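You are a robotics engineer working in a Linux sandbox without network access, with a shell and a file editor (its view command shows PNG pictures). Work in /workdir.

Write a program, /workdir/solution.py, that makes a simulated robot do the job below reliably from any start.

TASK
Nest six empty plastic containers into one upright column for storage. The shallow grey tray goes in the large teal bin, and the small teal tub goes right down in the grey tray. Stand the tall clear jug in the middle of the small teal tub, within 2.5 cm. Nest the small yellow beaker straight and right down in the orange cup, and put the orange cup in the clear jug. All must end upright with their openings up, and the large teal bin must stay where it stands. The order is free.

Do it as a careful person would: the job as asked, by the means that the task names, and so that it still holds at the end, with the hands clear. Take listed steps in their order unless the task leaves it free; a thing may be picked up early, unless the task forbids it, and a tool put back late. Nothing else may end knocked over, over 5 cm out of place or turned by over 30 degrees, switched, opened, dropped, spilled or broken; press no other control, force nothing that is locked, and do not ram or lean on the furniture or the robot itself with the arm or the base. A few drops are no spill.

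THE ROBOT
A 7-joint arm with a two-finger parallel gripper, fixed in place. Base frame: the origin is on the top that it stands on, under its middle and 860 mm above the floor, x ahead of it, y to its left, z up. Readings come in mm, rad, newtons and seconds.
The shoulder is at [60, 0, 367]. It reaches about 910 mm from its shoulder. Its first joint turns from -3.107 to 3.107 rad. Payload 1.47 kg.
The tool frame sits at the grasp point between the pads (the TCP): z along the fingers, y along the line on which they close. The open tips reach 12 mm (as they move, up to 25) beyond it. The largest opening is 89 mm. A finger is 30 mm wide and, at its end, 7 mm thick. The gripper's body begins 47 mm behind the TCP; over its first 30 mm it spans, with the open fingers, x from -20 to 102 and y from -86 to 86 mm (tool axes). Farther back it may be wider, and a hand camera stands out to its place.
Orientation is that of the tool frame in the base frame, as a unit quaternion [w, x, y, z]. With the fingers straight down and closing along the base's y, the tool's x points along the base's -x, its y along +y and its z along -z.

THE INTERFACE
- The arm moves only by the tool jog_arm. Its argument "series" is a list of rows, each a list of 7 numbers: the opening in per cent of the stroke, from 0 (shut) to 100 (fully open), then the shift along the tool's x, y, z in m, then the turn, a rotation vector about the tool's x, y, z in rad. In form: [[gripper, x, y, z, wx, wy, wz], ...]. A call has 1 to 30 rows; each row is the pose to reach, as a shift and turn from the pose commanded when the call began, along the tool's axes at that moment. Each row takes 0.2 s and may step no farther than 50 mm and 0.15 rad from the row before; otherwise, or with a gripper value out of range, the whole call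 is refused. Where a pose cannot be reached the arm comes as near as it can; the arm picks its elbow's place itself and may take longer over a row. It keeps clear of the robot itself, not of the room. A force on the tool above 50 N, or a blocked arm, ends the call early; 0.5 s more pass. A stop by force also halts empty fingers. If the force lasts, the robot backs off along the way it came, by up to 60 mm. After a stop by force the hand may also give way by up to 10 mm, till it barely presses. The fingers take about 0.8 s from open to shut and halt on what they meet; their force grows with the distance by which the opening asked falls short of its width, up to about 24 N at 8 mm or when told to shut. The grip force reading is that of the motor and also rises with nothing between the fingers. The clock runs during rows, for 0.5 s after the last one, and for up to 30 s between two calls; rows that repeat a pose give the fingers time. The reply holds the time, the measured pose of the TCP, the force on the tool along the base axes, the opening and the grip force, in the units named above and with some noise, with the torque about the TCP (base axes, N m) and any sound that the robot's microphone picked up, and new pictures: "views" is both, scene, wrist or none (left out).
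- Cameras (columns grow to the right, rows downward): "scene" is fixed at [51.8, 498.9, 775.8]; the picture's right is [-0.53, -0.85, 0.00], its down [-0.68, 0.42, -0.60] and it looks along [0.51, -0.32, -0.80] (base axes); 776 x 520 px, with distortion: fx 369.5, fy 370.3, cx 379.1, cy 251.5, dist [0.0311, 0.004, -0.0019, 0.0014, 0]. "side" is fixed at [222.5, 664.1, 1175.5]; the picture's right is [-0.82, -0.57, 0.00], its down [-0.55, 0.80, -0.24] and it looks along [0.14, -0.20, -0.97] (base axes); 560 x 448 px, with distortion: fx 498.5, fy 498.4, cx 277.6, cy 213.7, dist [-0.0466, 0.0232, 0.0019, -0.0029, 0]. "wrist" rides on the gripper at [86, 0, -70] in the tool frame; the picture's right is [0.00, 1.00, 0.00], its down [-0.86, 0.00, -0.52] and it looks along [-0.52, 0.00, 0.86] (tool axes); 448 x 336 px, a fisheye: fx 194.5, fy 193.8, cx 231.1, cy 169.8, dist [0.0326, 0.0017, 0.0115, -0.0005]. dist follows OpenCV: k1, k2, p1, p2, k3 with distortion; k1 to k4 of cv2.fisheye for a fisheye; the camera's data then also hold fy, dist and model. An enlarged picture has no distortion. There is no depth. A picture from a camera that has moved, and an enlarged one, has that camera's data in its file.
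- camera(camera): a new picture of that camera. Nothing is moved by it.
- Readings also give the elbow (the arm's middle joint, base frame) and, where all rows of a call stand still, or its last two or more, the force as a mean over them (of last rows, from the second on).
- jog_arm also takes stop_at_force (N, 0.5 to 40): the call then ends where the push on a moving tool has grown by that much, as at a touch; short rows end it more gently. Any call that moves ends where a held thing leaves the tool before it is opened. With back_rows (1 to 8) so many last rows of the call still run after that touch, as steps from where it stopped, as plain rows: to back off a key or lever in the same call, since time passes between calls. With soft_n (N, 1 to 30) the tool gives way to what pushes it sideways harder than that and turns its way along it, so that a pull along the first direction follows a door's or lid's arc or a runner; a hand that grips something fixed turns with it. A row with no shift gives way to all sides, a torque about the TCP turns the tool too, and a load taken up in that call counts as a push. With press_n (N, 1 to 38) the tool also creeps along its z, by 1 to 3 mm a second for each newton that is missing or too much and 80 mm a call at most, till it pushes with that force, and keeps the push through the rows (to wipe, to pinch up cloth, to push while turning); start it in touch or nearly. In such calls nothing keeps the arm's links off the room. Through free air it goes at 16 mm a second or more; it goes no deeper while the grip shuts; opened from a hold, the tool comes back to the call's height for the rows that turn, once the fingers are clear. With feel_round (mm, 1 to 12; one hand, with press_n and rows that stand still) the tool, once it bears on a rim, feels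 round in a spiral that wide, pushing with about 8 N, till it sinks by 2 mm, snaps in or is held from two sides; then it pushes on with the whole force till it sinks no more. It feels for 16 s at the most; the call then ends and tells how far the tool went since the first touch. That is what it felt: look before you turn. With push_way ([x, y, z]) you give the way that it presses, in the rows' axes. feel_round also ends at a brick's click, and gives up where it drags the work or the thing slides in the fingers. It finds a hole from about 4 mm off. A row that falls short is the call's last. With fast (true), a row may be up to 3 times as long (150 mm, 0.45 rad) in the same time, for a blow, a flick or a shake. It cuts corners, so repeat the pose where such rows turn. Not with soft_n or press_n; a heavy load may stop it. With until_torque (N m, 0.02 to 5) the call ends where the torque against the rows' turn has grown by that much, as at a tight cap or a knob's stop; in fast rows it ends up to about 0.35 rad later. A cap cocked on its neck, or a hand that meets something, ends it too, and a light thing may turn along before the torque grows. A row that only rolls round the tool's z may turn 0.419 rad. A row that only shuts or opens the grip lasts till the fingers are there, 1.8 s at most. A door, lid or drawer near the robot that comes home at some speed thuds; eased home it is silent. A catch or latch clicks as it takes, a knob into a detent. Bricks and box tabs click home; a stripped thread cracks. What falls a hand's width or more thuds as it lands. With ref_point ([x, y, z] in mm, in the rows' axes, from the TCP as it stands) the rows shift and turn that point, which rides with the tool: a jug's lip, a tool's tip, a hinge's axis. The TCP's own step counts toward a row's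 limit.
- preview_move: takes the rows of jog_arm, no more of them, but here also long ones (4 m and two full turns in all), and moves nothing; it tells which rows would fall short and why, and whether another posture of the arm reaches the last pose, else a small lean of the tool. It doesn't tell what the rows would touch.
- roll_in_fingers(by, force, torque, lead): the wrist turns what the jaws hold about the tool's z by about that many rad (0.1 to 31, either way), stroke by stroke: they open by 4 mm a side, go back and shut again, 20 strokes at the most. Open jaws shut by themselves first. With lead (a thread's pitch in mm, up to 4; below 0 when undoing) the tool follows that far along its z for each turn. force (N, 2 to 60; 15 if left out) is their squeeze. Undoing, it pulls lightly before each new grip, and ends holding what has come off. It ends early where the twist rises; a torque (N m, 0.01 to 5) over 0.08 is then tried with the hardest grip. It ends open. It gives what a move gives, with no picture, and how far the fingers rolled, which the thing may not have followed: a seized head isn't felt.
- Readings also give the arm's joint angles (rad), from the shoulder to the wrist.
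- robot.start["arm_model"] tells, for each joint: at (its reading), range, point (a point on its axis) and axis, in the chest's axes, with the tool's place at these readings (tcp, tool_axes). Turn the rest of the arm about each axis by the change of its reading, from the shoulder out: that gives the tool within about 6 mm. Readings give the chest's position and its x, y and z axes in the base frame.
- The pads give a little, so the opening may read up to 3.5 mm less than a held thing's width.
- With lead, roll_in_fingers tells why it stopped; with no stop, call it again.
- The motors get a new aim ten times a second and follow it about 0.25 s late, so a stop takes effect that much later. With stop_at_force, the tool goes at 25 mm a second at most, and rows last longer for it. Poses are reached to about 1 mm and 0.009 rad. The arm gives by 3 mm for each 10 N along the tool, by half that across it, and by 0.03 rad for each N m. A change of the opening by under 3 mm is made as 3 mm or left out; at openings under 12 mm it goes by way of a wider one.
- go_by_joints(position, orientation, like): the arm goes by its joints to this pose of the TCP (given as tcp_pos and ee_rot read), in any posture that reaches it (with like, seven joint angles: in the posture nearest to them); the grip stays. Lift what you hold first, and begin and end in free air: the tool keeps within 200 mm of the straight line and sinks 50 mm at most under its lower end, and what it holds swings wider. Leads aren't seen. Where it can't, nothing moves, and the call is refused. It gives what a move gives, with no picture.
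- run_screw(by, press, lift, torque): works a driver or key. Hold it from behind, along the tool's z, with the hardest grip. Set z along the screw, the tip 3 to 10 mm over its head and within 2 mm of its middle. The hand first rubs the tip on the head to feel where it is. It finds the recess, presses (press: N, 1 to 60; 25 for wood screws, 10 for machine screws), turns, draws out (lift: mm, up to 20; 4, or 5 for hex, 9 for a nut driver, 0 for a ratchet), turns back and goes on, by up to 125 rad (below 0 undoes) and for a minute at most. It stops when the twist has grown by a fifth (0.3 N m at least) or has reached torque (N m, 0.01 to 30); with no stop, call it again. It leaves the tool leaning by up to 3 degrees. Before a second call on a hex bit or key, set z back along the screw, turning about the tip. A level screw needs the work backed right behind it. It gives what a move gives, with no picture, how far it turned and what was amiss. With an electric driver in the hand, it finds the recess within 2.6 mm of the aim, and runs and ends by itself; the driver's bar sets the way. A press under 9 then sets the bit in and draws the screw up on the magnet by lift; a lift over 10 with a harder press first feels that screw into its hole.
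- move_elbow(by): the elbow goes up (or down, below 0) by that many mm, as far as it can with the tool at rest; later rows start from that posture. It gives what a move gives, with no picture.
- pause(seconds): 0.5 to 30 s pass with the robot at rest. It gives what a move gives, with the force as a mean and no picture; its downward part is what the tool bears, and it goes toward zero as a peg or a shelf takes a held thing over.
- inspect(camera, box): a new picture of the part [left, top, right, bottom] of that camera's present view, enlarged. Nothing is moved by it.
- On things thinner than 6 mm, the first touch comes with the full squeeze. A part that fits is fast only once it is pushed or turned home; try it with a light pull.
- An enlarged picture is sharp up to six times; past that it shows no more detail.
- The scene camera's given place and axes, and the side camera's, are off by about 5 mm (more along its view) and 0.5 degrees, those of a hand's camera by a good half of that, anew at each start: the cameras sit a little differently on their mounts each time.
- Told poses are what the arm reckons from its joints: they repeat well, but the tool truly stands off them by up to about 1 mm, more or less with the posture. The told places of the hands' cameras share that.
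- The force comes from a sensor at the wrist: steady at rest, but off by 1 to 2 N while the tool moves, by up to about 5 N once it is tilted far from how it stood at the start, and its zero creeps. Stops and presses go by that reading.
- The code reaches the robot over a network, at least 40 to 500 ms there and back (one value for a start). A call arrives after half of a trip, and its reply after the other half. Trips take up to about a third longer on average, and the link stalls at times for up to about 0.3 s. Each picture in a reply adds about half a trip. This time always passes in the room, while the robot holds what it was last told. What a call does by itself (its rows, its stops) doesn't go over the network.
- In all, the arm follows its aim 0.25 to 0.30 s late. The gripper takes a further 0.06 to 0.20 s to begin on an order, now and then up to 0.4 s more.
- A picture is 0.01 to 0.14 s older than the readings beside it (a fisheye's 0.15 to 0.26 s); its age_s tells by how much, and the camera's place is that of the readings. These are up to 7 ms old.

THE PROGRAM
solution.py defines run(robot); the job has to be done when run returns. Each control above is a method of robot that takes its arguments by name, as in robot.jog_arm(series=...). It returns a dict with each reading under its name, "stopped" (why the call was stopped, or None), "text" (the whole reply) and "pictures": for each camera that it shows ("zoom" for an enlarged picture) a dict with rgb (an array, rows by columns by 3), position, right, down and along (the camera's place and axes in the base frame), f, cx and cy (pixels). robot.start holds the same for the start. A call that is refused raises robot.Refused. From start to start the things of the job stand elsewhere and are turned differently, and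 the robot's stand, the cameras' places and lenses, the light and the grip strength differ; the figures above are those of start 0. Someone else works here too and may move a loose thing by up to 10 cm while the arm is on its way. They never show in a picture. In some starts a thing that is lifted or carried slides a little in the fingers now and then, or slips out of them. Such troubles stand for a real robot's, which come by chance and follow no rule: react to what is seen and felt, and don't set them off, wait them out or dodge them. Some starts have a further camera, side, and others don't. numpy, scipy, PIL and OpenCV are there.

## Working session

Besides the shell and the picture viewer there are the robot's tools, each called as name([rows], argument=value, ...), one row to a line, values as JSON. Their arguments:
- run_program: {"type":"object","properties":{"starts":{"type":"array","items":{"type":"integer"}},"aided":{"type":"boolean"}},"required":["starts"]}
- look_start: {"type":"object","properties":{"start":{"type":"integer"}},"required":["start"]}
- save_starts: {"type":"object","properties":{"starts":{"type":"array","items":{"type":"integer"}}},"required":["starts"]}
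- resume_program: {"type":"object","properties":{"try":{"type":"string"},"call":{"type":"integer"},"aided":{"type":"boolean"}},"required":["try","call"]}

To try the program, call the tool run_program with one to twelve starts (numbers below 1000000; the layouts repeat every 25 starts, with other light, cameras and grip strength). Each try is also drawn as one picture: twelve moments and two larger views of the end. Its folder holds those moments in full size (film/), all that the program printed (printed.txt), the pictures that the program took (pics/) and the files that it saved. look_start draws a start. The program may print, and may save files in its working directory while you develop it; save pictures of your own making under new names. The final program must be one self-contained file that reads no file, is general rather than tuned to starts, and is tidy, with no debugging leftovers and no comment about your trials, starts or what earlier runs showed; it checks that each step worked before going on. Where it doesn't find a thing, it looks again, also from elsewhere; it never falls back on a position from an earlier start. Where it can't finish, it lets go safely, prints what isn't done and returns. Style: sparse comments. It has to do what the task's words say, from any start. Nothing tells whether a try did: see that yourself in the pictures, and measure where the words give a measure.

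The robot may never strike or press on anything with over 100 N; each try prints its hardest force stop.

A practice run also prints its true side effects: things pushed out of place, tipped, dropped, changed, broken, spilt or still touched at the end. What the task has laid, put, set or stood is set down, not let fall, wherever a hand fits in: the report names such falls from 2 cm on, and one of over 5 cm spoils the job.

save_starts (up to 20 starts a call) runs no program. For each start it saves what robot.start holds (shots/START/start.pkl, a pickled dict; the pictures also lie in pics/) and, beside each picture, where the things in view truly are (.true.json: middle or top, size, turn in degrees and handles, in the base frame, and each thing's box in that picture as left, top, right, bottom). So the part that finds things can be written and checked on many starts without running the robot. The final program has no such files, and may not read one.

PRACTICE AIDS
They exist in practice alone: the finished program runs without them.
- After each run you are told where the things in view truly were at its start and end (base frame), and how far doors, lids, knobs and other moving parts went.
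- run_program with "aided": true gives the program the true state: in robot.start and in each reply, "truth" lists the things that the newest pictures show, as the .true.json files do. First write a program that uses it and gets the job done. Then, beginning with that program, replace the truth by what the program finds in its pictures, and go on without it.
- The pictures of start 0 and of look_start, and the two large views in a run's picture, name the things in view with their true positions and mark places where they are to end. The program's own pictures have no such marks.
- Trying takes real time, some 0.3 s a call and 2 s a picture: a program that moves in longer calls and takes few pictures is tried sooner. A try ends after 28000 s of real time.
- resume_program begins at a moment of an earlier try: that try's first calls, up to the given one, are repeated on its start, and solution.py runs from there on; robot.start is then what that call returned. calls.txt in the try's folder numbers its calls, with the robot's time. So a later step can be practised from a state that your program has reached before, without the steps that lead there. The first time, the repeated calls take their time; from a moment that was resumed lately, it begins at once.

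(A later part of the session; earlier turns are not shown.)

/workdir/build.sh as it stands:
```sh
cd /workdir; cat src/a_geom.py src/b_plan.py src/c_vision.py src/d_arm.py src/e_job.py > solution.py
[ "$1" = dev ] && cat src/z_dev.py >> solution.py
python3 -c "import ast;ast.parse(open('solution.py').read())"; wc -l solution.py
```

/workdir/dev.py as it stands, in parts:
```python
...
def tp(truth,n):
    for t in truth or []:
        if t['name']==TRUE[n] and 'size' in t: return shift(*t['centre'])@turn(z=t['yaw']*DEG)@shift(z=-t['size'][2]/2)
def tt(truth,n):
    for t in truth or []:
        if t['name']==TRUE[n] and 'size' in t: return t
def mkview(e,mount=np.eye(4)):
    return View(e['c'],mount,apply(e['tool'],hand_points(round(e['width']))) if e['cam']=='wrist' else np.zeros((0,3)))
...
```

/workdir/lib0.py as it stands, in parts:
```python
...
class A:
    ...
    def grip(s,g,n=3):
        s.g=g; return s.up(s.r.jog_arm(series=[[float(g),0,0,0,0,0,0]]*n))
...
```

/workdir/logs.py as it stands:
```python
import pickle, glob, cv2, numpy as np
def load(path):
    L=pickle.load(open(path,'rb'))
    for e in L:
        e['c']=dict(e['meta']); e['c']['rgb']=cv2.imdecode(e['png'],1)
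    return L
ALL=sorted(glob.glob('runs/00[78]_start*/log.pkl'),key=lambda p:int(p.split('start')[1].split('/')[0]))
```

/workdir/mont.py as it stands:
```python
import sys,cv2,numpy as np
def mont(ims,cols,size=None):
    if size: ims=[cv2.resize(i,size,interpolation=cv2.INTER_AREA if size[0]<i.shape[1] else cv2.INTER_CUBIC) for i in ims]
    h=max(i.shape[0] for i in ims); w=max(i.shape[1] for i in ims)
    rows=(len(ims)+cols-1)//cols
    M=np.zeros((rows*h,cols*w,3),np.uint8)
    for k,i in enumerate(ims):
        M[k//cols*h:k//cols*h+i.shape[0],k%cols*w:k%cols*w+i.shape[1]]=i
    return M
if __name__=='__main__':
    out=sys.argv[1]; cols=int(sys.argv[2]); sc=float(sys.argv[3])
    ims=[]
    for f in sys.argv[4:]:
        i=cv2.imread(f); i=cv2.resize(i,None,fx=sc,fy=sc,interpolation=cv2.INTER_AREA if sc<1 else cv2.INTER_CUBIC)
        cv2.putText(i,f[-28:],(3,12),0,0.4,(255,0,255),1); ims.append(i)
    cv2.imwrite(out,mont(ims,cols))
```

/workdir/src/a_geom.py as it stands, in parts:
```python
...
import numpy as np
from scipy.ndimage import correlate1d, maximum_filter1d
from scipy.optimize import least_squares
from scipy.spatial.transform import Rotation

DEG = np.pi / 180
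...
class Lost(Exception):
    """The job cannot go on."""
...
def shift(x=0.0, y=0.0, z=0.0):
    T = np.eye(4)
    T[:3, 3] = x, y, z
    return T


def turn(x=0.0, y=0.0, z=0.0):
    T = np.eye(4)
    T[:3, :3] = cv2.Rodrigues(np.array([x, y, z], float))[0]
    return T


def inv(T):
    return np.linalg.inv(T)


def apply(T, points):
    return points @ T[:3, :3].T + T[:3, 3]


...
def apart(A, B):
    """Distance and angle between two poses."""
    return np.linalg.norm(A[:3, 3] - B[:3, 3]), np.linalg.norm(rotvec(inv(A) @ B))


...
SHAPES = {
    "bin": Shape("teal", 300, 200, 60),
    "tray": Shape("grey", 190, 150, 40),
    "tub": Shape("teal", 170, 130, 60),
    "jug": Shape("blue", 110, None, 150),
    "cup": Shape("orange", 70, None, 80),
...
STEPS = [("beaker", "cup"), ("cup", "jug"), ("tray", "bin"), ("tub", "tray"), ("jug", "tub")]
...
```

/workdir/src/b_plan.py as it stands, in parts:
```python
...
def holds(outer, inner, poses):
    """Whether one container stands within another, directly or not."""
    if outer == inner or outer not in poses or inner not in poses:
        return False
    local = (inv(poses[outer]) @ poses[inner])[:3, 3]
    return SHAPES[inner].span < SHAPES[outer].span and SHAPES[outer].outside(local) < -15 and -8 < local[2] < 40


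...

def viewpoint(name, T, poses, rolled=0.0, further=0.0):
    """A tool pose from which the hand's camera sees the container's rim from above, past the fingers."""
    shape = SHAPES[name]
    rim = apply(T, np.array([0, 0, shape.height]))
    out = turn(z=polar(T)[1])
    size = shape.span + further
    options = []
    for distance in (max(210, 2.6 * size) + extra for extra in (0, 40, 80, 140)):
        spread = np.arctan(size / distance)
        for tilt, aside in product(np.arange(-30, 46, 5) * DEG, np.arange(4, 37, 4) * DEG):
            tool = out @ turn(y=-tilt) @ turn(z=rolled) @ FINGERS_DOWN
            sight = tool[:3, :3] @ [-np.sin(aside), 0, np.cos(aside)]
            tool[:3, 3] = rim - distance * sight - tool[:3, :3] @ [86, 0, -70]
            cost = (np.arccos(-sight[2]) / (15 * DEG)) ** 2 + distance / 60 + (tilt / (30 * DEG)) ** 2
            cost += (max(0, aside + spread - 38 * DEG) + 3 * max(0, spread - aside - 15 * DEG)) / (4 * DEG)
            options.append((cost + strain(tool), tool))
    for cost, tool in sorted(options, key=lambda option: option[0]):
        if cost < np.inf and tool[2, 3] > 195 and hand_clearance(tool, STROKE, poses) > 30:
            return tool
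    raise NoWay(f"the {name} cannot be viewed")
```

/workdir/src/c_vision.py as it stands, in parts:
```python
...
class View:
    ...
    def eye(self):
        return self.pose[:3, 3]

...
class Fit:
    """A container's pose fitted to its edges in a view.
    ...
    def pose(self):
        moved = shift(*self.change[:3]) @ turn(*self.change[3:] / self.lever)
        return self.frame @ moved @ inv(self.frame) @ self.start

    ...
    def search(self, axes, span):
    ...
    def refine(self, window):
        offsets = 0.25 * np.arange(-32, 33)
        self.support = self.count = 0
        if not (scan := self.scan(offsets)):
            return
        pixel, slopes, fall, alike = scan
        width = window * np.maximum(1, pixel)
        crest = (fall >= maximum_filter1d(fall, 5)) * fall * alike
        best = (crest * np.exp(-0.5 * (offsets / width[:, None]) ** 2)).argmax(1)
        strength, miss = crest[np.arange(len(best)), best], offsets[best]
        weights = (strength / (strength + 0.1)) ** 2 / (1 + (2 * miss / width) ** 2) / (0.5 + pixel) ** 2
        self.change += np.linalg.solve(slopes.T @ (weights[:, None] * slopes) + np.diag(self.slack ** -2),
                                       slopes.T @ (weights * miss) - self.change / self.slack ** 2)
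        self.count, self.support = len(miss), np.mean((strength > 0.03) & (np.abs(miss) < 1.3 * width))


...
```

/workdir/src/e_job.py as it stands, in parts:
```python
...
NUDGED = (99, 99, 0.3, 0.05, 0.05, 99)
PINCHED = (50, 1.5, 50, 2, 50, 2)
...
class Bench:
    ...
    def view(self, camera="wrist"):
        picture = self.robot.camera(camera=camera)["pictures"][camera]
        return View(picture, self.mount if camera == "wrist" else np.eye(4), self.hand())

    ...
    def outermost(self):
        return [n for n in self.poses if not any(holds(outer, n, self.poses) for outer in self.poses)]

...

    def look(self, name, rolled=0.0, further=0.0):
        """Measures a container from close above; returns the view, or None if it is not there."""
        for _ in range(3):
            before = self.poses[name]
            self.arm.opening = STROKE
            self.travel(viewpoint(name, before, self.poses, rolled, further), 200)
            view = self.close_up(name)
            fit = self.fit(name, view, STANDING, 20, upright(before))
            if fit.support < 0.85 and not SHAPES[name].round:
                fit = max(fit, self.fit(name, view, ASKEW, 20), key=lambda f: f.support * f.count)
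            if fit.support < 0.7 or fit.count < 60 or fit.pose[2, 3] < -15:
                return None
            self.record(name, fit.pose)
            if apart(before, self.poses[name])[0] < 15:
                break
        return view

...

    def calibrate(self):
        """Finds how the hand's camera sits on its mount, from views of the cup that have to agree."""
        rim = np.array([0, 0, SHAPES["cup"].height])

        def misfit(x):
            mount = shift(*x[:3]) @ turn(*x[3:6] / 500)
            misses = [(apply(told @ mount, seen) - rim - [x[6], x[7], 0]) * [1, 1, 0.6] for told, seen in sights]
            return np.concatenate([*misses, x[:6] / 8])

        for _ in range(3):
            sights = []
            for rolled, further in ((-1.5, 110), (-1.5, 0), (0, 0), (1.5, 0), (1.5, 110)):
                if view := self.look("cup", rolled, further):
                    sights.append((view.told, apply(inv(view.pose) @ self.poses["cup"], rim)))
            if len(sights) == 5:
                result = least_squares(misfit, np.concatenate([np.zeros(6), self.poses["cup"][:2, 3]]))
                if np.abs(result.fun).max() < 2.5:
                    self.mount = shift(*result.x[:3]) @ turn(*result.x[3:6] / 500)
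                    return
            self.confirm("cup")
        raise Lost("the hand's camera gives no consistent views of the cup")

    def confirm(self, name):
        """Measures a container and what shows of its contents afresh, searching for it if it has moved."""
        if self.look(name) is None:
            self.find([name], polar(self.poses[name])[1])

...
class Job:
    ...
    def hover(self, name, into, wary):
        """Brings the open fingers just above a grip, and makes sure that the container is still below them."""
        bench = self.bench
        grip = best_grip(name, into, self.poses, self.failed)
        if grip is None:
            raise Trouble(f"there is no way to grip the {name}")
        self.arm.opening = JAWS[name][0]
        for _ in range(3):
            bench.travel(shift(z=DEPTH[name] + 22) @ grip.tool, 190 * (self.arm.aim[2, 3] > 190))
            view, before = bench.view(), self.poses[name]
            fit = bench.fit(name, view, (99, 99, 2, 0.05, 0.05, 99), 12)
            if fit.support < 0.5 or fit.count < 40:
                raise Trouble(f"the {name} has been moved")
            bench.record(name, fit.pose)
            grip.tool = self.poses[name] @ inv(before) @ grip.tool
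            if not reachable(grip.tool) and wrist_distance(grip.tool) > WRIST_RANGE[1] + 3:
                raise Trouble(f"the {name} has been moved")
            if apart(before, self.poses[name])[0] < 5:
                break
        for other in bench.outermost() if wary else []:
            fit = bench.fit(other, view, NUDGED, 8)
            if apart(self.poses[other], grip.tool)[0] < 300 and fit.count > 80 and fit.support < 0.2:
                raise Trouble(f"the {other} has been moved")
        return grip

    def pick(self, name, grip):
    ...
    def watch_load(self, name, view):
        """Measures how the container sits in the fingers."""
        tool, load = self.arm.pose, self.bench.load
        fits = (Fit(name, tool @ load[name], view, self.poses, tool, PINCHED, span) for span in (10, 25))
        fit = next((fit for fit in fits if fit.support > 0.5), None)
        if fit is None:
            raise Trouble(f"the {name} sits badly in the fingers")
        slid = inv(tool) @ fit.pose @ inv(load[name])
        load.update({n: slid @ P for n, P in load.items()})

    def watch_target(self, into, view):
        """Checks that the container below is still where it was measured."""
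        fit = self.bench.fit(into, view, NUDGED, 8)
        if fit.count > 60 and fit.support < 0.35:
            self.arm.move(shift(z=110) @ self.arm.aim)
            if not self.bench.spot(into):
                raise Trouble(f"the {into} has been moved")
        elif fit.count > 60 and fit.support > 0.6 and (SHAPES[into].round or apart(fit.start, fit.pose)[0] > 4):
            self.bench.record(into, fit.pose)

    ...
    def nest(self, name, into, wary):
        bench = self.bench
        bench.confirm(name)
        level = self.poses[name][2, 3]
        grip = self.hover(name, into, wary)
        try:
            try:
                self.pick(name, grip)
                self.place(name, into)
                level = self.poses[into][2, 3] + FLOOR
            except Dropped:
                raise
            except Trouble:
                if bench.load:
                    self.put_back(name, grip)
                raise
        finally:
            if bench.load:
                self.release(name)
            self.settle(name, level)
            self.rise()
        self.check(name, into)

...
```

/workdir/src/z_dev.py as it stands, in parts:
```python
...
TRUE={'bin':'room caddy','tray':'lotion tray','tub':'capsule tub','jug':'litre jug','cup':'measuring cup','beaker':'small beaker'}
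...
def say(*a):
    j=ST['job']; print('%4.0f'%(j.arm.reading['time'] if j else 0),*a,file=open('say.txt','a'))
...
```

```bash
cd /workdir && cut -c1-210 runs/009_start4/say.txt
```

```text
   0 find
  13   fit #4 look bin s0.98 n396 [ 4.1 -0.5  3.7  0.  -0.  -0.5] [420.3 656.5  33.7] y44 t0.0  TRUE [416.0, 658.0, 30.0] y44 t0
  16   fit #5 look tray s0.98 n396 [ 0.6 -3.4  3.5 -0.   0.  -2.3] [678.2 562.8  23.5] y59 t0.0  TRUE [676.0, 566.0, 20.0] y-121 t0
  19   fit #6 look tub s0.99 n390 [ 0.2 -1.5  3.3  0.   0.  -2.1] [517.2 408.9  33.3] y119 t0.0  TRUE [515.0, 412.0, 30.0] y119 t0
  22   fit #7 look jug s1.00 n276 [ 2.2 -3.1  2.5 -0.  -0.   0. ] [323.2 341.9  77.5] y0 t0.0  TRUE [320.0, 344.0, 75.0] y103 t0
  24   fit #8 look cup s1.00 n174 [-1.3 -2.3  3.  -0.   0.  -0. ] [430.7 264.7  43. ] y-0 t0.0  TRUE [428.0, 267.0, 40.0] y-131 t0
  26   fit #9 look beaker s1.00 n150 [ 0.1 -2.8  2.8  0.   0.  -0. ] [291.1 162.2  37.8] y-0 t0.0  TRUE [288.0, 166.0, 35.0] y72 t0
  26 calibrate
  30   fit #10 look cup s1.00 n174 [-6.1  1.9 -0.7 -0.   0.   0. ] [424.6 266.6  42.3] y0 t0.0  TRUE [428.0, 267.0, 40.0] y-131 t0
  33   fit #11 look cup s1.00 n174 [ 2.4 -0.3  0.4  0.   0.   0. ] [427.  266.4  42.7] y0 t0.0  TRUE [428.0, 267.0, 40.0] y-131 t0
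  36   fit #12 look cup s1.00 n174 [ 3.6 -2.   0.2 -0.   0.  -0. ] [430.6 264.3  42.9] y-0 t0.0  TRUE [428.0, 267.0, 40.0] y-131 t0
  40   fit #13 look cup s1.00 n174 [ 1.9  5.1  0.2 -0.  -0.  -0. ] [432.5 269.4  43.1] y-0 t0.0  TRUE [428.0, 267.0, 40.0] y-131 t0
  42   fit #14 look cup s1.00 n174 [ 0.9  0.1 -1.4  0.  -0.   0. ] [433.4 269.5  41.7] y0 t0.0  TRUE [428.0, 267.0, 40.0] y-131 t0
  42   -> (array([-2.2, -1. ,  2.2]), array([ 0.24, -0.29, -0.15]))
  42 nest beaker cup
  46   fit #15 look beaker s1.00 n150 [-1.7  3.1 -2.4  0.   0.   0. ] [289.4 165.3  35.3] y0 t0.0  TRUE [288.0, 166.0, 35.0] y72 t0
  46 hover beaker cup
  49   fit #16 hover beaker s0.83 n172 [-0.8  0.4 -0.3  0.  -0.  -0. ] [288.5 165.7  35. ] y-0 t0.0  TRUE [288.0, 166.0, 35.0] y72 t0
  49   fit #16 hover beaker s0.83 n172 [-0. -0. -0.  0. -0. -0.] [288.5 165.7  35. ] y-0 t0.0  TRUE [288.0, 166.0, 35.0] y72 t0
  49   -> grip cost 0.0 roll -6 slant 0/0 wd 210 hold [ 0.  0. 81.]
  49 pick beaker
  57   fit #17 watch_load beaker s0.60 n108 [-1.2  0.2  0.4  0.1  0.4 -0. ] [288.4 165.9  59.8] y30 t0.9  TRUE [288.0, 166.0, 60.0] y72 t0
  57   -> (58.3, [0.1, 0.1, -0.3])
  57 line_up beaker cup
  61   fit #18 watch_load beaker s0.68 n107 [ 1.1  0.  -1.1 -0.2  0.3  0. ] [435.2 269.7 131.4] y15 t0.9  TRUE [434.0, 269.0, 131.0] y57 t1
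  61   fit #18 watch_target cup s0.88 n102 [-4.5 -1.   0.   0.  -0.   0. ] [429.  268.6  41.7] y-0 t0.0  TRUE [428.0, 267.0, 40.0] y-131 t0
  63   fit #19 watch_load beaker s0.73 n106 [-0.4  0.1  0.3 -0.  -0.  -0. ] [428.8 268.  130.6] y15 t0.4  TRUE [428.0, 268.0, 130.0] y57 t2
  63   fit #19 watch_target cup s0.92 n118 [ 0.2 -0.1  0.   0.  -0.   0. ] [429.1 268.5  41.7] y-0 t0.0  TRUE [428.0, 267.0, 40.0] y-131 t0
  65   -> goal [429.6 268.9 103. ] wd 386
  68    stop: stopped in row 7: the force on the tool changed by as much as was asked; the commanded pos [429.9, 269.3, 102.5] [0.0, 0.4, 0.2] 58.3 
  70 release beaker
  71   -> ('[429.7 269.2  22. ] y15 t0.3', [429.2, 269.1, 102.8], [0.1, -0.2, 0.2])
  78   fit #20 look cup s1.00 n174 [ 0.4 -0.7 -2.1 -0.   0.   0. ] [429.5 267.8  39.6] y0 t0.0  TRUE [429.0, 268.0, 40.0] y-131 t0
  78   fit #20 check beaker s1.00 n75 [-0.8 -0.3 -1.3  0.   0.   0. ] [429.3 267.9  37.3] y15 t0.0  TRUE [428.0, 268.0, 39.0] y54 t0
  78 nest cup jug
  79   fit #21 look cup s1.00 n174 [-0.   0.   0.2 -0.   0.   0. ] [429.5 267.8  39.8] y0 t0.0  TRUE [429.0, 268.0, 40.0] y-131 t0
  79 hover cup jug
  82   fit #22 hover cup s0.89 n147 [-1.1  0.7  0.3  0.   0.   0. ] [428.4 268.5  40.1] y-0 t0.0  TRUE [429.0, 268.0, 40.0] y-131 t0
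  82   fit #22 hover cup s0.90 n165 [ 0.1 -0.   0.   0.  -0.   0. ] [428.4 268.5  40.1] y-0 t0.0  TRUE [429.0, 268.0, 40.0] y-131 t0
  82   -> grip cost 0.0 roll -2 slant 3/3 wd 379 hold [  0. -29.  90.]
  82 pick cup
  94   fit #23 watch_load cup s0.97 n119 [ 0.  -0.4 -0.9 -0.2  0.4  0. ] [429.3 268.8  66.1] y30 t0.8  TRUE [429.0, 268.0, 65.0] y-132 t1
  94   -> (11.5, [-0.6, 0.0, -0.9])
  94 line_up cup jug
  98   fit #24 watch_load cup s0.98 n118 [-0.2 -0.2  0.  -0.2  0.1  0. ] [320.  345.1 210.3] y45 t10.4  TRUE [320.0, 344.0, 210.0] y-117 t11
  98   fit #24 watch_target jug s0.98 n172 [-2.8  3.3 -0.1 -0.   0.  -0. ] [320.4 345.2  77.4] y-0 t0.0  TRUE [320.0, 344.0, 75.0] y103 t0
 100   -> goal [332.3 333.6 121.1] wd 362
 108 release cup
 110   -> ('[322.1 342.5  23. ] y45 t10.1', [332.0, 333.7, 116.3], [-0.3, 0.3, 1.1])
 116   fit #25 look jug s1.00 n276 [ 0.4 -0.8 -2.7 -0.   0.   0. ] [320.8 344.4  74.8] y0 t0.0  TRUE [320.0, 344.0, 75.0] y103 t0
 116   fit #25 check cup s1.00 n174 [ 0.  -6.  -2.2  0.   0.  -0. ] [321.8 342.5  41.6] y45 t0.0  TRUE [321.0, 342.0, 44.0] y-113 t0
 116 nest tray bin
 119   fit #26 look tray s0.99 n396 [ 2.1  3.5 -1.9 -0.  -0.   0.2] [676.3 566.4  21.6] y59 t0.0  TRUE [676.0, 566.0, 20.0] y-121 t0
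 119 hover tray bin
 126   fit #27 hover tray s0.64 n353 [-0.2 -0.5 -0.5  0.  -0.  -0.3] [676.7 565.9  21.1] y59 t0.0  TRUE [676.0, 566.0, 20.0] y-121 t0
 126   fit #27 hover tray s0.65 n353 [ 0. -0. -0.  0. -0.  0.] [676.7 566.   21.1] y59 t0.0  TRUE [676.0, 566.0, 20.0] y-121 t0
 126   -> grip cost 4.7 roll 111 slant 15/0 wd 631 hold [-94. -30.  37.]
 126 pick tray
 134   fit #28 watch_load tray s0.92 n200 [ 1.8  0.1  0.8  0.8 -5.7  0.7] [675.6 565.   67.5] y58 t14.6  TRUE [675.0, 564.0, 68.0] y-121 t14
 134   -> (2.9, [-0.2, -0.1, -1.8])
 134 line_up tray bin
 139   fit #29 watch_load tray s0.52 n207 [ 1.2 -0.4 -0.2  0.2 -3.8 -0.2] [409.6 646.8  97.2] y44 t1.6  TRUE [411.0, 646.0, 97.0] y-136 t0
 139   fit #29 watch_target bin s0.77 n88 [-0.4 -0.2 -0.  -0.  -0.  -0.1] [420.1 656.1  33.7] y44 t0.0  TRUE [416.0, 658.0, 30.0] y44 t0
 141   -> goal [365.9 558.4  45.3] wd 559
 144    stop: stopped in row 7: the force on the tool changed by as much as was asked; the commanded pos [366.4, 558.0, 44.3] [0.2, -0.1, -1.6] 2.9 
 146 release tray
 148   -> ('[410.8 646.3   7. ] y44 t0.2', [366.0, 559.0, 44.1], [0.2, 0.0, -0.2])
 156   fit #30 look tray s0.99 n396 [ 1.8  0.5 -1.5 -0.   0.   0.4] [411.8 647.9  26.2] y44 t0.0  TRUE [411.0, 647.0, 24.0] y-136 t0
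 156 nest tub tray
 159   fit #31 look tub s0.98 n390 [ 3.8 -0.3 -2.5  0.   0.   0. ] [515.6 412.4  30.8] y119 t0.0  TRUE [515.0, 412.0, 30.0] y119 t0
 159 hover tub tray
 163   fit #32 hover tub s0.29 n319 [-2.1  4.3 -1.9 -0.  -0.  -0.8] [512.8 408.4  28.9] y118 t0.0  TRUE [498.0, 437.0, 30.0] y119 t0
 163   RAISED in hover Trouble('the tub has been moved')
 163   RAISED in nest Trouble('the tub has been moved')
 169   fit #33 look bin s0.98 n396 [ 0.8  5.9 -2.7  0.  -0.   0.2] [416.7 661.3  31. ] y44 t0.0  TRUE [416.0, 658.0, 30.0] y44 t0
 172   fit #34 look tub s0.56 n390 [10.5  2.8  0.3 -0.  -0.  -0.5] [508.1 420.2  31.1] y119 t0.0  TRUE [498.0, 437.0, 30.0] y119 t0
 172   fit #34 look tub s0.56 n390 [10.3  2.7  0.3  0.  -0.8 -0.5] [508.2 420.2  31.1] y119 t0.4  TRUE [498.0, 437.0, 30.0] y119 t0
 172 find ['tub']
 181   fit #39 look tub s0.99 n390 [ 0.1 -0.1  1.3 -0.   0.  -2.7] [498.1 438.1  31.3] y119 t0.0  TRUE [498.0, 437.0, 30.0] y119 t0
 184   fit #40 look jug s1.00 n276 [-0.1  0.6  1.2 -0.   0.  -0. ] [320.7 345.   76. ] y-0 t0.0  TRUE [320.0, 344.0, 75.0] y103 t0
 184 nest tub tray
 187   fit #41 look tub s0.99 n390 [-0.2 -0.1 -0.  -0.   0.   0. ] [498.2 438.   31.2] y119 t0.0  TRUE [498.0, 437.0, 30.0] y119 t0
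 187 hover tub tray
 191   fit #42 hover tub s0.81 n314 [ 0.1  0.9 -0.8 -0.   0.   0.3] [497.4 437.6  30.4] y119 t0.0  TRUE [498.0, 437.0, 30.0] y119 t0
 191   -> grip cost 0.4 roll -23 slant 0/0 wd 588 hold [ 84. -15.  64.]
 191 pick tub
 198   fit #43 watch_load tub s0.73 n230 [-0.7  0.4  1.6 -0.2 -0.1 -0.3] [497.1 437.3  53.8] y119 t0.3  TRUE [498.0, 437.0, 54.0] y119 t0
 198   -> (2.9, [0.3, -0.3, -1.6])
 198 line_up tub tray
 205   fit #44 watch_load tub s0.68 n227 [ 0.3 -0.4 -0.9  0.4  1.2  0.3] [407.4 652.3 105.6] y-136 t0.9  TRUE [407.0, 652.0, 105.0] y-136 t1
 205   fit #44 watch_target tray s0.75 n143 [-2.9 -6.4  0.   0.   0.  -0.6] [410.6 646.2  23.5] y44 t0.0  TRUE [411.0, 647.0, 24.0] y-136 t0
 207   fit #45 watch_load tub s0.73 n226 [-0.  -0.2 -0.3  0.6 -0.   0.2] [411.  645.5 104.7] y-136 t0.4  TRUE [411.0, 645.0, 104.0] y-136 t1
 207   fit #45 watch_target tray s0.77 n143 [ 0.5  0.3  0.   0.  -0.  -0.1] [410.7 646.8  23.5] y44 t0.0  TRUE [411.0, 647.0, 24.0] y-136 t0
 209   -> goal [339.8 599.8  72. ] wd 587
 212    stop: stopped in row 7: the force on the tool changed by as much as was asked; the commanded pos [339.9, 600.4, 73.4] [-0.2, 0.6, 0.4] 2.9 
 214 release tub
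 215   -> ('[410.9 646.8   9.1] y-136 t0.2', [339.9, 600.4, 73.4], [0.1, 0.0, 0.3])
 223   fit #46 look tub s1.00 n390 [-1.1 -0.3  2.3  0.   0.  -0.1] [411.5 647.7  39.8] y-136 t0.0  TRUE [411.0, 647.0, 38.0] y-136 t0
 223 nest jug tub
 226   fit #47 look jug s1.00 n276 [ 0.8 -0.2 -0.9 -0.   0.  -0. ] [321.5 344.8  75.1] y-0 t0.0  TRUE [320.0, 344.0, 75.0] y103 t0
 226 hover jug tub
 228   fit #48 hover jug s0.80 n235 [-1.5 -0.1 -0.5  0.   0.  -0. ] [320.  344.7  74.6] y-0 t0.0  TRUE [320.0, 344.0, 75.0] y103 t0
 228   fit #48 hover jug s0.81 n235 [-0. -0. -0.  0.  0.  0.] [320.  344.7  74.6] y-0 t0.0  TRUE [320.0, 344.0, 75.0] y103 t0
 228   -> grip cost 0.1 roll -1 slant 5/5 wd 333 hold [ -2. -52. 142.]
 228 pick jug
 236   fit #49 watch_load jug s0.69 n154 [-1.5 -0.2  1.6  1.2  0.9  0. ] [318.8 345.7 100. ] y45 t1.5  TRUE [320.0, 343.0, 101.0] y104 t0
 236   -> (7.6, [-0.2, -0.2, -1.4])
 236 line_up jug tub
 241   fit #50 watch_load jug s0.66 n154 [ 0.1 -0.4  0.1  0.1  0.1  0. ] [412.8 647.6 158.6] y13 t0.0  TRUE [413.0, 644.0, 160.0] y72 t1
 241   fit #50 watch_target tub s0.87 n226 [-0.3 -0.1 -0.  -0.  -0.  -0.1] [411.6 648.   39.8] y-137 t0.0  TRUE [411.0, 647.0, 38.0] y-136 t0
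 243   -> goal [423.2 596.8 157.8] wd 610
 246    stop: stopped in row 7: the force on the tool changed by as much as was asked; the commanded pos [423.2, 596.5, 155.8] [-0.3, 0.5, -1.3] 7.6 
 248 release jug
 250   -> ('[411.8 647.4  11.8] y14 t0.2', [423.2, 596.5, 155.7], [-0.2, 0.2, 0.1])
 256   fit #51 look jug s1.00 n276 [ 0.8 -3.2 -0.1 -0.   0.  -0. ] [413.2 644.5  88.7] y14 t0.0  TRUE [413.0, 644.0, 87.0] y74 t0
 256 END cpu 15 [] {'bin': '[416.7 661.3   1. ] y44 t0.0', 'tray': '[410.6 646.2   3.5] y44 t0.0', 'tub': '[411.5 647.7   9.8] y-136 t0.0', 'jug': '[413.2 644.5  13.7] y14 t0.0', 'cup': '[414.6 642.9  15.5] y59
```

View /workdir/runs/009_start4/film.png

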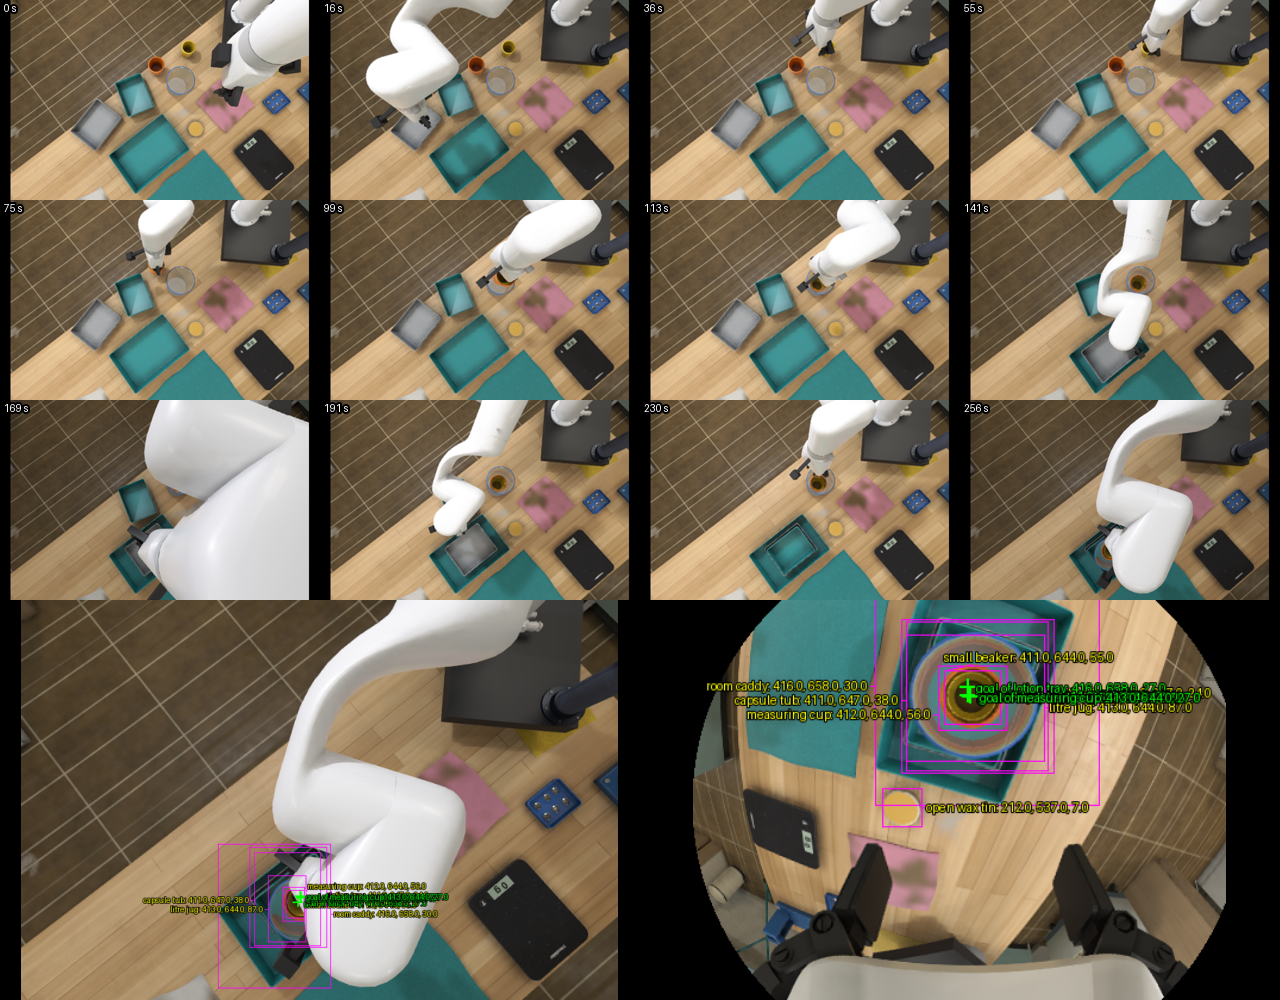

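```bash
cd /workdir && python3 - <<'EOF'
s=open('src/c_vision.py').read()
s=s.replace('''        self.count, self.support = len(miss), np.mean((strength > 0.03) & (np.abs(miss) < 1.3 * width))
''','''        # Support is the share of edges found, among those that fix the least certain direction.
        found, level = (strength > 0.03) & (np.abs(miss) < 1.3 * width), slopes[:, np.flatnonzero(self.slack >= 50)[:2]]
        self.support = eigvalsh(level[found].T @ level[found] + 3 * np.eye(2), level.T @ level + 5 * np.eye(2))[0]
        self.count = len(miss); self.plain = found.mean()
''')
open('src/c_vision.py','w').write(s)
s=open('src/a_geom.py').read()
s=s.replace("from scipy.optimize import least_squares\n","").replace("from scipy.ndimage","from scipy.linalg import eigvalsh\nfrom scipy.ndimage")
open('src/a_geom.py','w').write(s)
EOF
cat > t_all.py <<'EOF'
from dev import *
STANDING = (99, 99, 15, 0.05, 0.05, 99); NUDGED = (99, 99, 0.3, 0.05, 0.05, 99); PINCHED = (50, 1.5, 50, 2, 50, 2)
def fit(name,v,T,others,slack,span):
    if SHAPES[name].round: slack=(*slack[:5],.05)
    return Fit(name,T,v,others,T@shift(z=SHAPES[name].height),slack,span)
rng=np.random.default_rng(0); R={}; INTO=dict(STEPS)
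def add(k,f,d,bad=None): R.setdefault(k,[]).append((*d,f.support,f.plain,*(bad or (0,0))))
for p in ALL:
    L=load(p); A=[];b=[]
    for e in L[3:6]:
        v=mkview(e); f=fit('cup',v,tp(e['truth'],'cup'),{},STANDING,20)
        A.append(np.hstack([v.pose[:3,:3],-np.eye(3)[:,:2]])); b.append(-f.pose[:3,3])
    x=np.linalg.lstsq(np.vstack(A),np.concatenate(b),rcond=None)[0]; mount=shift(*x[:3])
    for i,e in enumerate(L):
        w=e['tag'].split()
        if e['cam']!='wrist' or w[0] not in('look','hover','lifted','over'): continue
        name=w[1]; T=tp(e['truth'],name); t=tt(e['truth'],name); v=mkview(e,mount)
        if T is None: continue
        others={n:P for n,P in e['poses'].items() if n!=name}
        if w[0] in('look','hover'):
            if e['tag']=='look tub' and holds('tub','jug',e['poses']): continue
            if np.linalg.norm((T-e['poses'][name])[:2,3])>5: continue
            sl=STANDING if w[0]=='look' else (99,99,2,.05,.05,99); sp=20 if w[0]=='look' else 12
            f=fit(name,v,T@shift(*rng.uniform(-4,4,2)),others,sl,sp)
            bad=[fit(name,v,T@shift(*d),others,sl,sp) for d in((45,2),(-45,2),(2,45),(2,-45),(25,1),(1,-25))]
            bad=[(g.support,g.plain) for g in bad if apart(g.pose,T)[0]>6]
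            add(e['tag'],f,(f.pose-T)[:3,3]@e['tool'][:3,:3],tuple(np.max(bad,0)) if bad else None)
        else:
            others={n:P for n,P in others.items() if not holds(name,n,e['poses'])}
            T0=e['tool']@shift(rng.uniform(-3,3),0,rng.uniform(-3,3))@turn(y=rng.uniform(-3,3)*DEG)@inv(e['hold'])
            f=Fit(name,T0,v,others,e['tool'],PINCHED,10)
            add('held '+name,f,(apply(f.pose,np.array([0,0,SHAPES[name].height/2]))-t['centre'])@e['tool'][:3,:3])
            if w[0]=='over':
                into=INTO[name]; Tt=tp(e['truth'],into)
                if Tt is None: continue
                ot={n:P for n,P in others.items() if n!=into}; ot[name]=f.pose
                g=fit(into,v,Tt@shift(*rng.uniform(-2,2,2)),ot,NUDGED,8)
                bad=[fit(into,v,Tt@shift(*d),ot,NUDGED,8) for d in((45,2),(-45,2),(2,45),(2,-45),(25,1),(1,-25))]
                bad=[(h.support,h.plain) for h in bad if apart(h.pose,Tt)[0]>6 and h.count>60]
                if g.count>60: add('target '+into,g,(g.pose-Tt)[:3,3]@e['tool'][:3,:3],tuple(np.max(bad,0)) if bad else None)
for k,v in sorted(R.items()):
    a=np.array(v); print('%-13s %2d rms'%(k,len(a)),np.sqrt((a[:,:3]**2).mean(0)).round(1),'max',np.abs(a[:,:3]).max(0).round(1),'support min %.2f med %.2f (bad max %.2f) | plain min %.2f (bad max %.2f)'%(a[:,3].min(),np.median(a[:,3]),a[:,5].max(),a[:,4].min(),a[:,6].max()))
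EOF
python3 t_all.py
```

```text
held beaker   24 rms [1.1 0.7 0.8] max [2.1 1.6 2. ] support min 0.41 med 0.60 (bad max 0.00) | plain min 0.53 (bad max 0.00)
held cup      24 rms [0.9 0.9 0.6] max [1.8 2.2 1.4] support min 0.54 med 0.82 (bad max 0.00) | plain min 0.67 (bad max 0.00)
held jug      26 rms [1.3 1.5 1.1] max [2.9 3.  2.3] support min 0.33 med 0.66 (bad max 0.00) | plain min 0.59 (bad max 0.00)
held tray     25 rms [1.5 0.6 0.8] max [2.6 1.3 2.5] support min 0.46 med 0.82 (bad max 0.00) | plain min 0.66 (bad max 0.00)
held tub      27 rms [1.3 0.9 1.1] max [2.5 2.4 3. ] support min 0.41 med 0.65 (bad max 0.00) | plain min 0.61 (bad max 0.00)
hover beaker  12 rms [0.7 0.6 0.4] max [1.8 1.4 0.8] support min 0.63 med 0.70 (bad max 0.17) | plain min 0.76 (bad max 0.18)
hover cup     12 rms [0.8 1.1 0.3] max [1.3 2.1 0.6] support min 0.51 med 0.77 (bad max 0.29) | plain min 0.71 (bad max 0.31)
hover jug     12 rms [0.7 0.9 0.2] max [1.4 1.8 0.6] support min 0.81 med 0.86 (bad max 0.13) | plain min 0.81 (bad max 0.12)
hover tray    11 rms [1.7 0.8 0.6] max [2.6 1.5 1. ] support min 0.61 med 0.76 (bad max 0.30) | plain min 0.70 (bad max 0.60)
hover tub     14 rms [1.2 0.6 0.6] max [1.9 1.  1.7] support min 0.63 med 0.86 (bad max 0.36) | plain min 0.76 (bad max 0.57)
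look beaker   13 rms [0.5 0.9 0.4] max [0.9 2.4 0.8] support min 0.82 med 0.97 (bad max 0.66) | plain min 0.90 (bad max 0.75)
look bin      15 rms [1.5 1.6 0.7] max [2.5 4.4 1.8] support min 0.92 med 0.97 (bad max 0.38) | plain min 0.95 (bad max 0.63)
look cup      49 rms [0.7 0.7 0.4] max [1.3 1.6 1. ] support min 0.85 med 0.98 (bad max 0.68) | plain min 0.93 (bad max 0.84)
look jug      36 rms [0.8 0.9 0.6] max [2.  2.1 2.2] support min 0.98 med 0.99 (bad max 0.58) | plain min 1.00 (bad max 0.66)
look tray     33 rms [1.3 1.  1. ] max [2.4 2.3 2.9] support min 0.84 med 0.97 (bad max 0.47) | plain min 0.89 (bad max 0.71)
look tub      30 rms [0.8 0.8 0.8] max [1.7 1.8 2.2] support min 0.89 med 0.98 (bad max 0.64) | plain min 0.95 (bad max 0.76)
target bin    14 rms [1.6 0.6 0.7] max [3.7 1.3 1.6] support min 0.45 med 0.65 (bad max 0.60) | plain min 0.70 (bad max 0.96)
target cup    12 rms [0.7 0.9 0.1] max [1.1 1.9 0.3] support min 0.48 med 0.70 (bad max 0.26) | plain min 0.65 (bad max 0.37)
target jug    12 rms [0.7 0.9 0.1] max [1.3 1.9 0.2] support min 0.97 med 0.97 (bad max 0.13) | plain min 1.00 (bad max 0.15)
target tray    7 rms [0.7 1.  0. ] max [1.2 1.5 0. ] support min 0.59 med 0.82 (bad max 0.60) | plain min 0.69 (bad max 0.71)
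target tub    14 rms [1.1 1.3 0.1] max [2.2 2.2 0.1] support min 0.52 med 0.70 (bad max 0.74) | plain min 0.73 (bad max 0.83)
```

```bash
cd /workdir && python3 - <<'EOF'
s=open('src/c_vision.py').read()
s=s.replace("self.count = len(miss); self.plain = found.mean()","self.count = len(miss)")
open('src/c_vision.py','w').write(s)
s=open('src/e_job.py').read()
a=s.index("    def calibrate(self):"); b=s.index("    def confirm(self, name):")
s=s[:a]+'''    def calibrate(self):
        """Finds how the hand's camera sits on its mount: views of the cup from three sides have to agree."""
        for _ in range(3):
            slopes, misses = [], []
            for rolled in (0.0, 1.6, -1.6):
                if view := self.look("cup", rolled):
                    slopes.append(np.hstack([-view.pose[:3, :3], np.eye(3, 2)]))
                    misses.append(self.poses["cup"][:3, 3])
            if len(slopes) == 3:
                answer, misfit = np.linalg.lstsq(np.vstack(slopes), np.concatenate(misses), rcond=None)[:2]
                if misfit.sum() < 12:
                    self.mount = shift(*answer[:3])
                    return
            self.confirm("cup")
        raise Lost("the hand's camera gives no consistent views of the cup")

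'''+s[b:]
s=s.replace("def look(self, name, rolled=0.0, further=0.0):","def look(self, name, rolled=0.0):").replace("self.poses, rolled, further), 200)","self.poses, rolled), 200)")
s=s.replace("if fit.support < 0.7 or fit.count < 60 or","if fit.support < 0.72 or fit.count < 60 or")
s=s.replace("if fit.support < 0.5 or fit.count < 40:","if fit.support < 0.42 or fit.count < 40:")
s=s.replace("if fit.support > 0.5), None)","if fit.support > 0.3), None)")
s=s.replace("if fit.count > 60 and fit.support < 0.35:","if fit.count > 60 and fit.support < 0.3:")
s=s.replace("elif fit.count > 60 and fit.support > 0.6 and","elif fit.count > 60 and fit.support > 0.5 and")
s=s.replace("        bench.confirm(name)\n        level","        bench.confirm(into)\n        bench.confirm(name)\n        level")
s=s.replace("""        for other in bench.outermost() if wary else []:
            fit = bench.fit(other, view, NUDGED, 8)
            if apart(self.poses[other], grip.tool)[0] < 300 and fit.count > 80 and fit.support < 0.2:
""","""        for other in bench.outermost() if wary else []:
            if other == name or apart(self.poses[other], grip.tool)[0] > 300:
                continue
            fit = bench.fit(other, view, NUDGED, 10)
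            if fit.count > 80 and fit.support < 0.15:
""")
open('src/e_job.py','w').write(s)
s=open('src/b_plan.py').read()
s=s.replace("def viewpoint(name, T, poses, rolled=0.0, further=0.0):","def viewpoint(name, T, poses, rolled):").replace("    size = shape.span + further\n","").replace("max(210, 2.6 * size)","max(210, 2.6 * shape.span)").replace("np.arctan(size / distance)","np.arctan(shape.span / distance)")
open('src/b_plan.py','w').write(s)
EOF
sh build.sh dev
cat > summ.py <<'EOF'
import sys,glob,re
for d in sorted(glob.glob(f'runs/{sys.argv[1]}_start*'),key=lambda p:int(p.split('start')[1])):
    L=open(d+'/say.txt').read().splitlines()
    print('==',d,L[-1][:60] if 'END' in L[-1] else 'NO END')
    last=None
    for l in L:
        m=re.search(r'fit #\d+ (\w+) (\w+) s([\d.]+) n(\d+)',l)
        flag=('RAISED' in l and 'in nest' in l) or 'Traceback' in l or re.search(r' (put_back|spot|find \[)',l) or ('stop:' in l and 'as much as was asked' not in l)
        if m:
            s=float(m[3]); lim={'look':.85,'hover':.5,'watch_load':.42,'watch_target':.42,'check':.8}.get(m[1],.7)
            if s<lim and int(m[4])>0: flag=True
            t=re.search(r'\] \[([^\]]*)\] y\S+ t(\S+) +TRUE \[([^\]]*)\] y\S+ t(\d+)',l)
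            if t and float(l[:4])>36:
                a=[float(x) for x in t[1].split()]; b=[float(x) for x in t[3].split(',')]
                if max(abs(x-y) for x,y in zip(a,b))>3.6 or abs(float(t[2])-float(t[4]))>2.5: flag=True
        if flag: print(re.sub(r' +',' ',l)[:175])
EOF
```

```text
1185 solution.py
```

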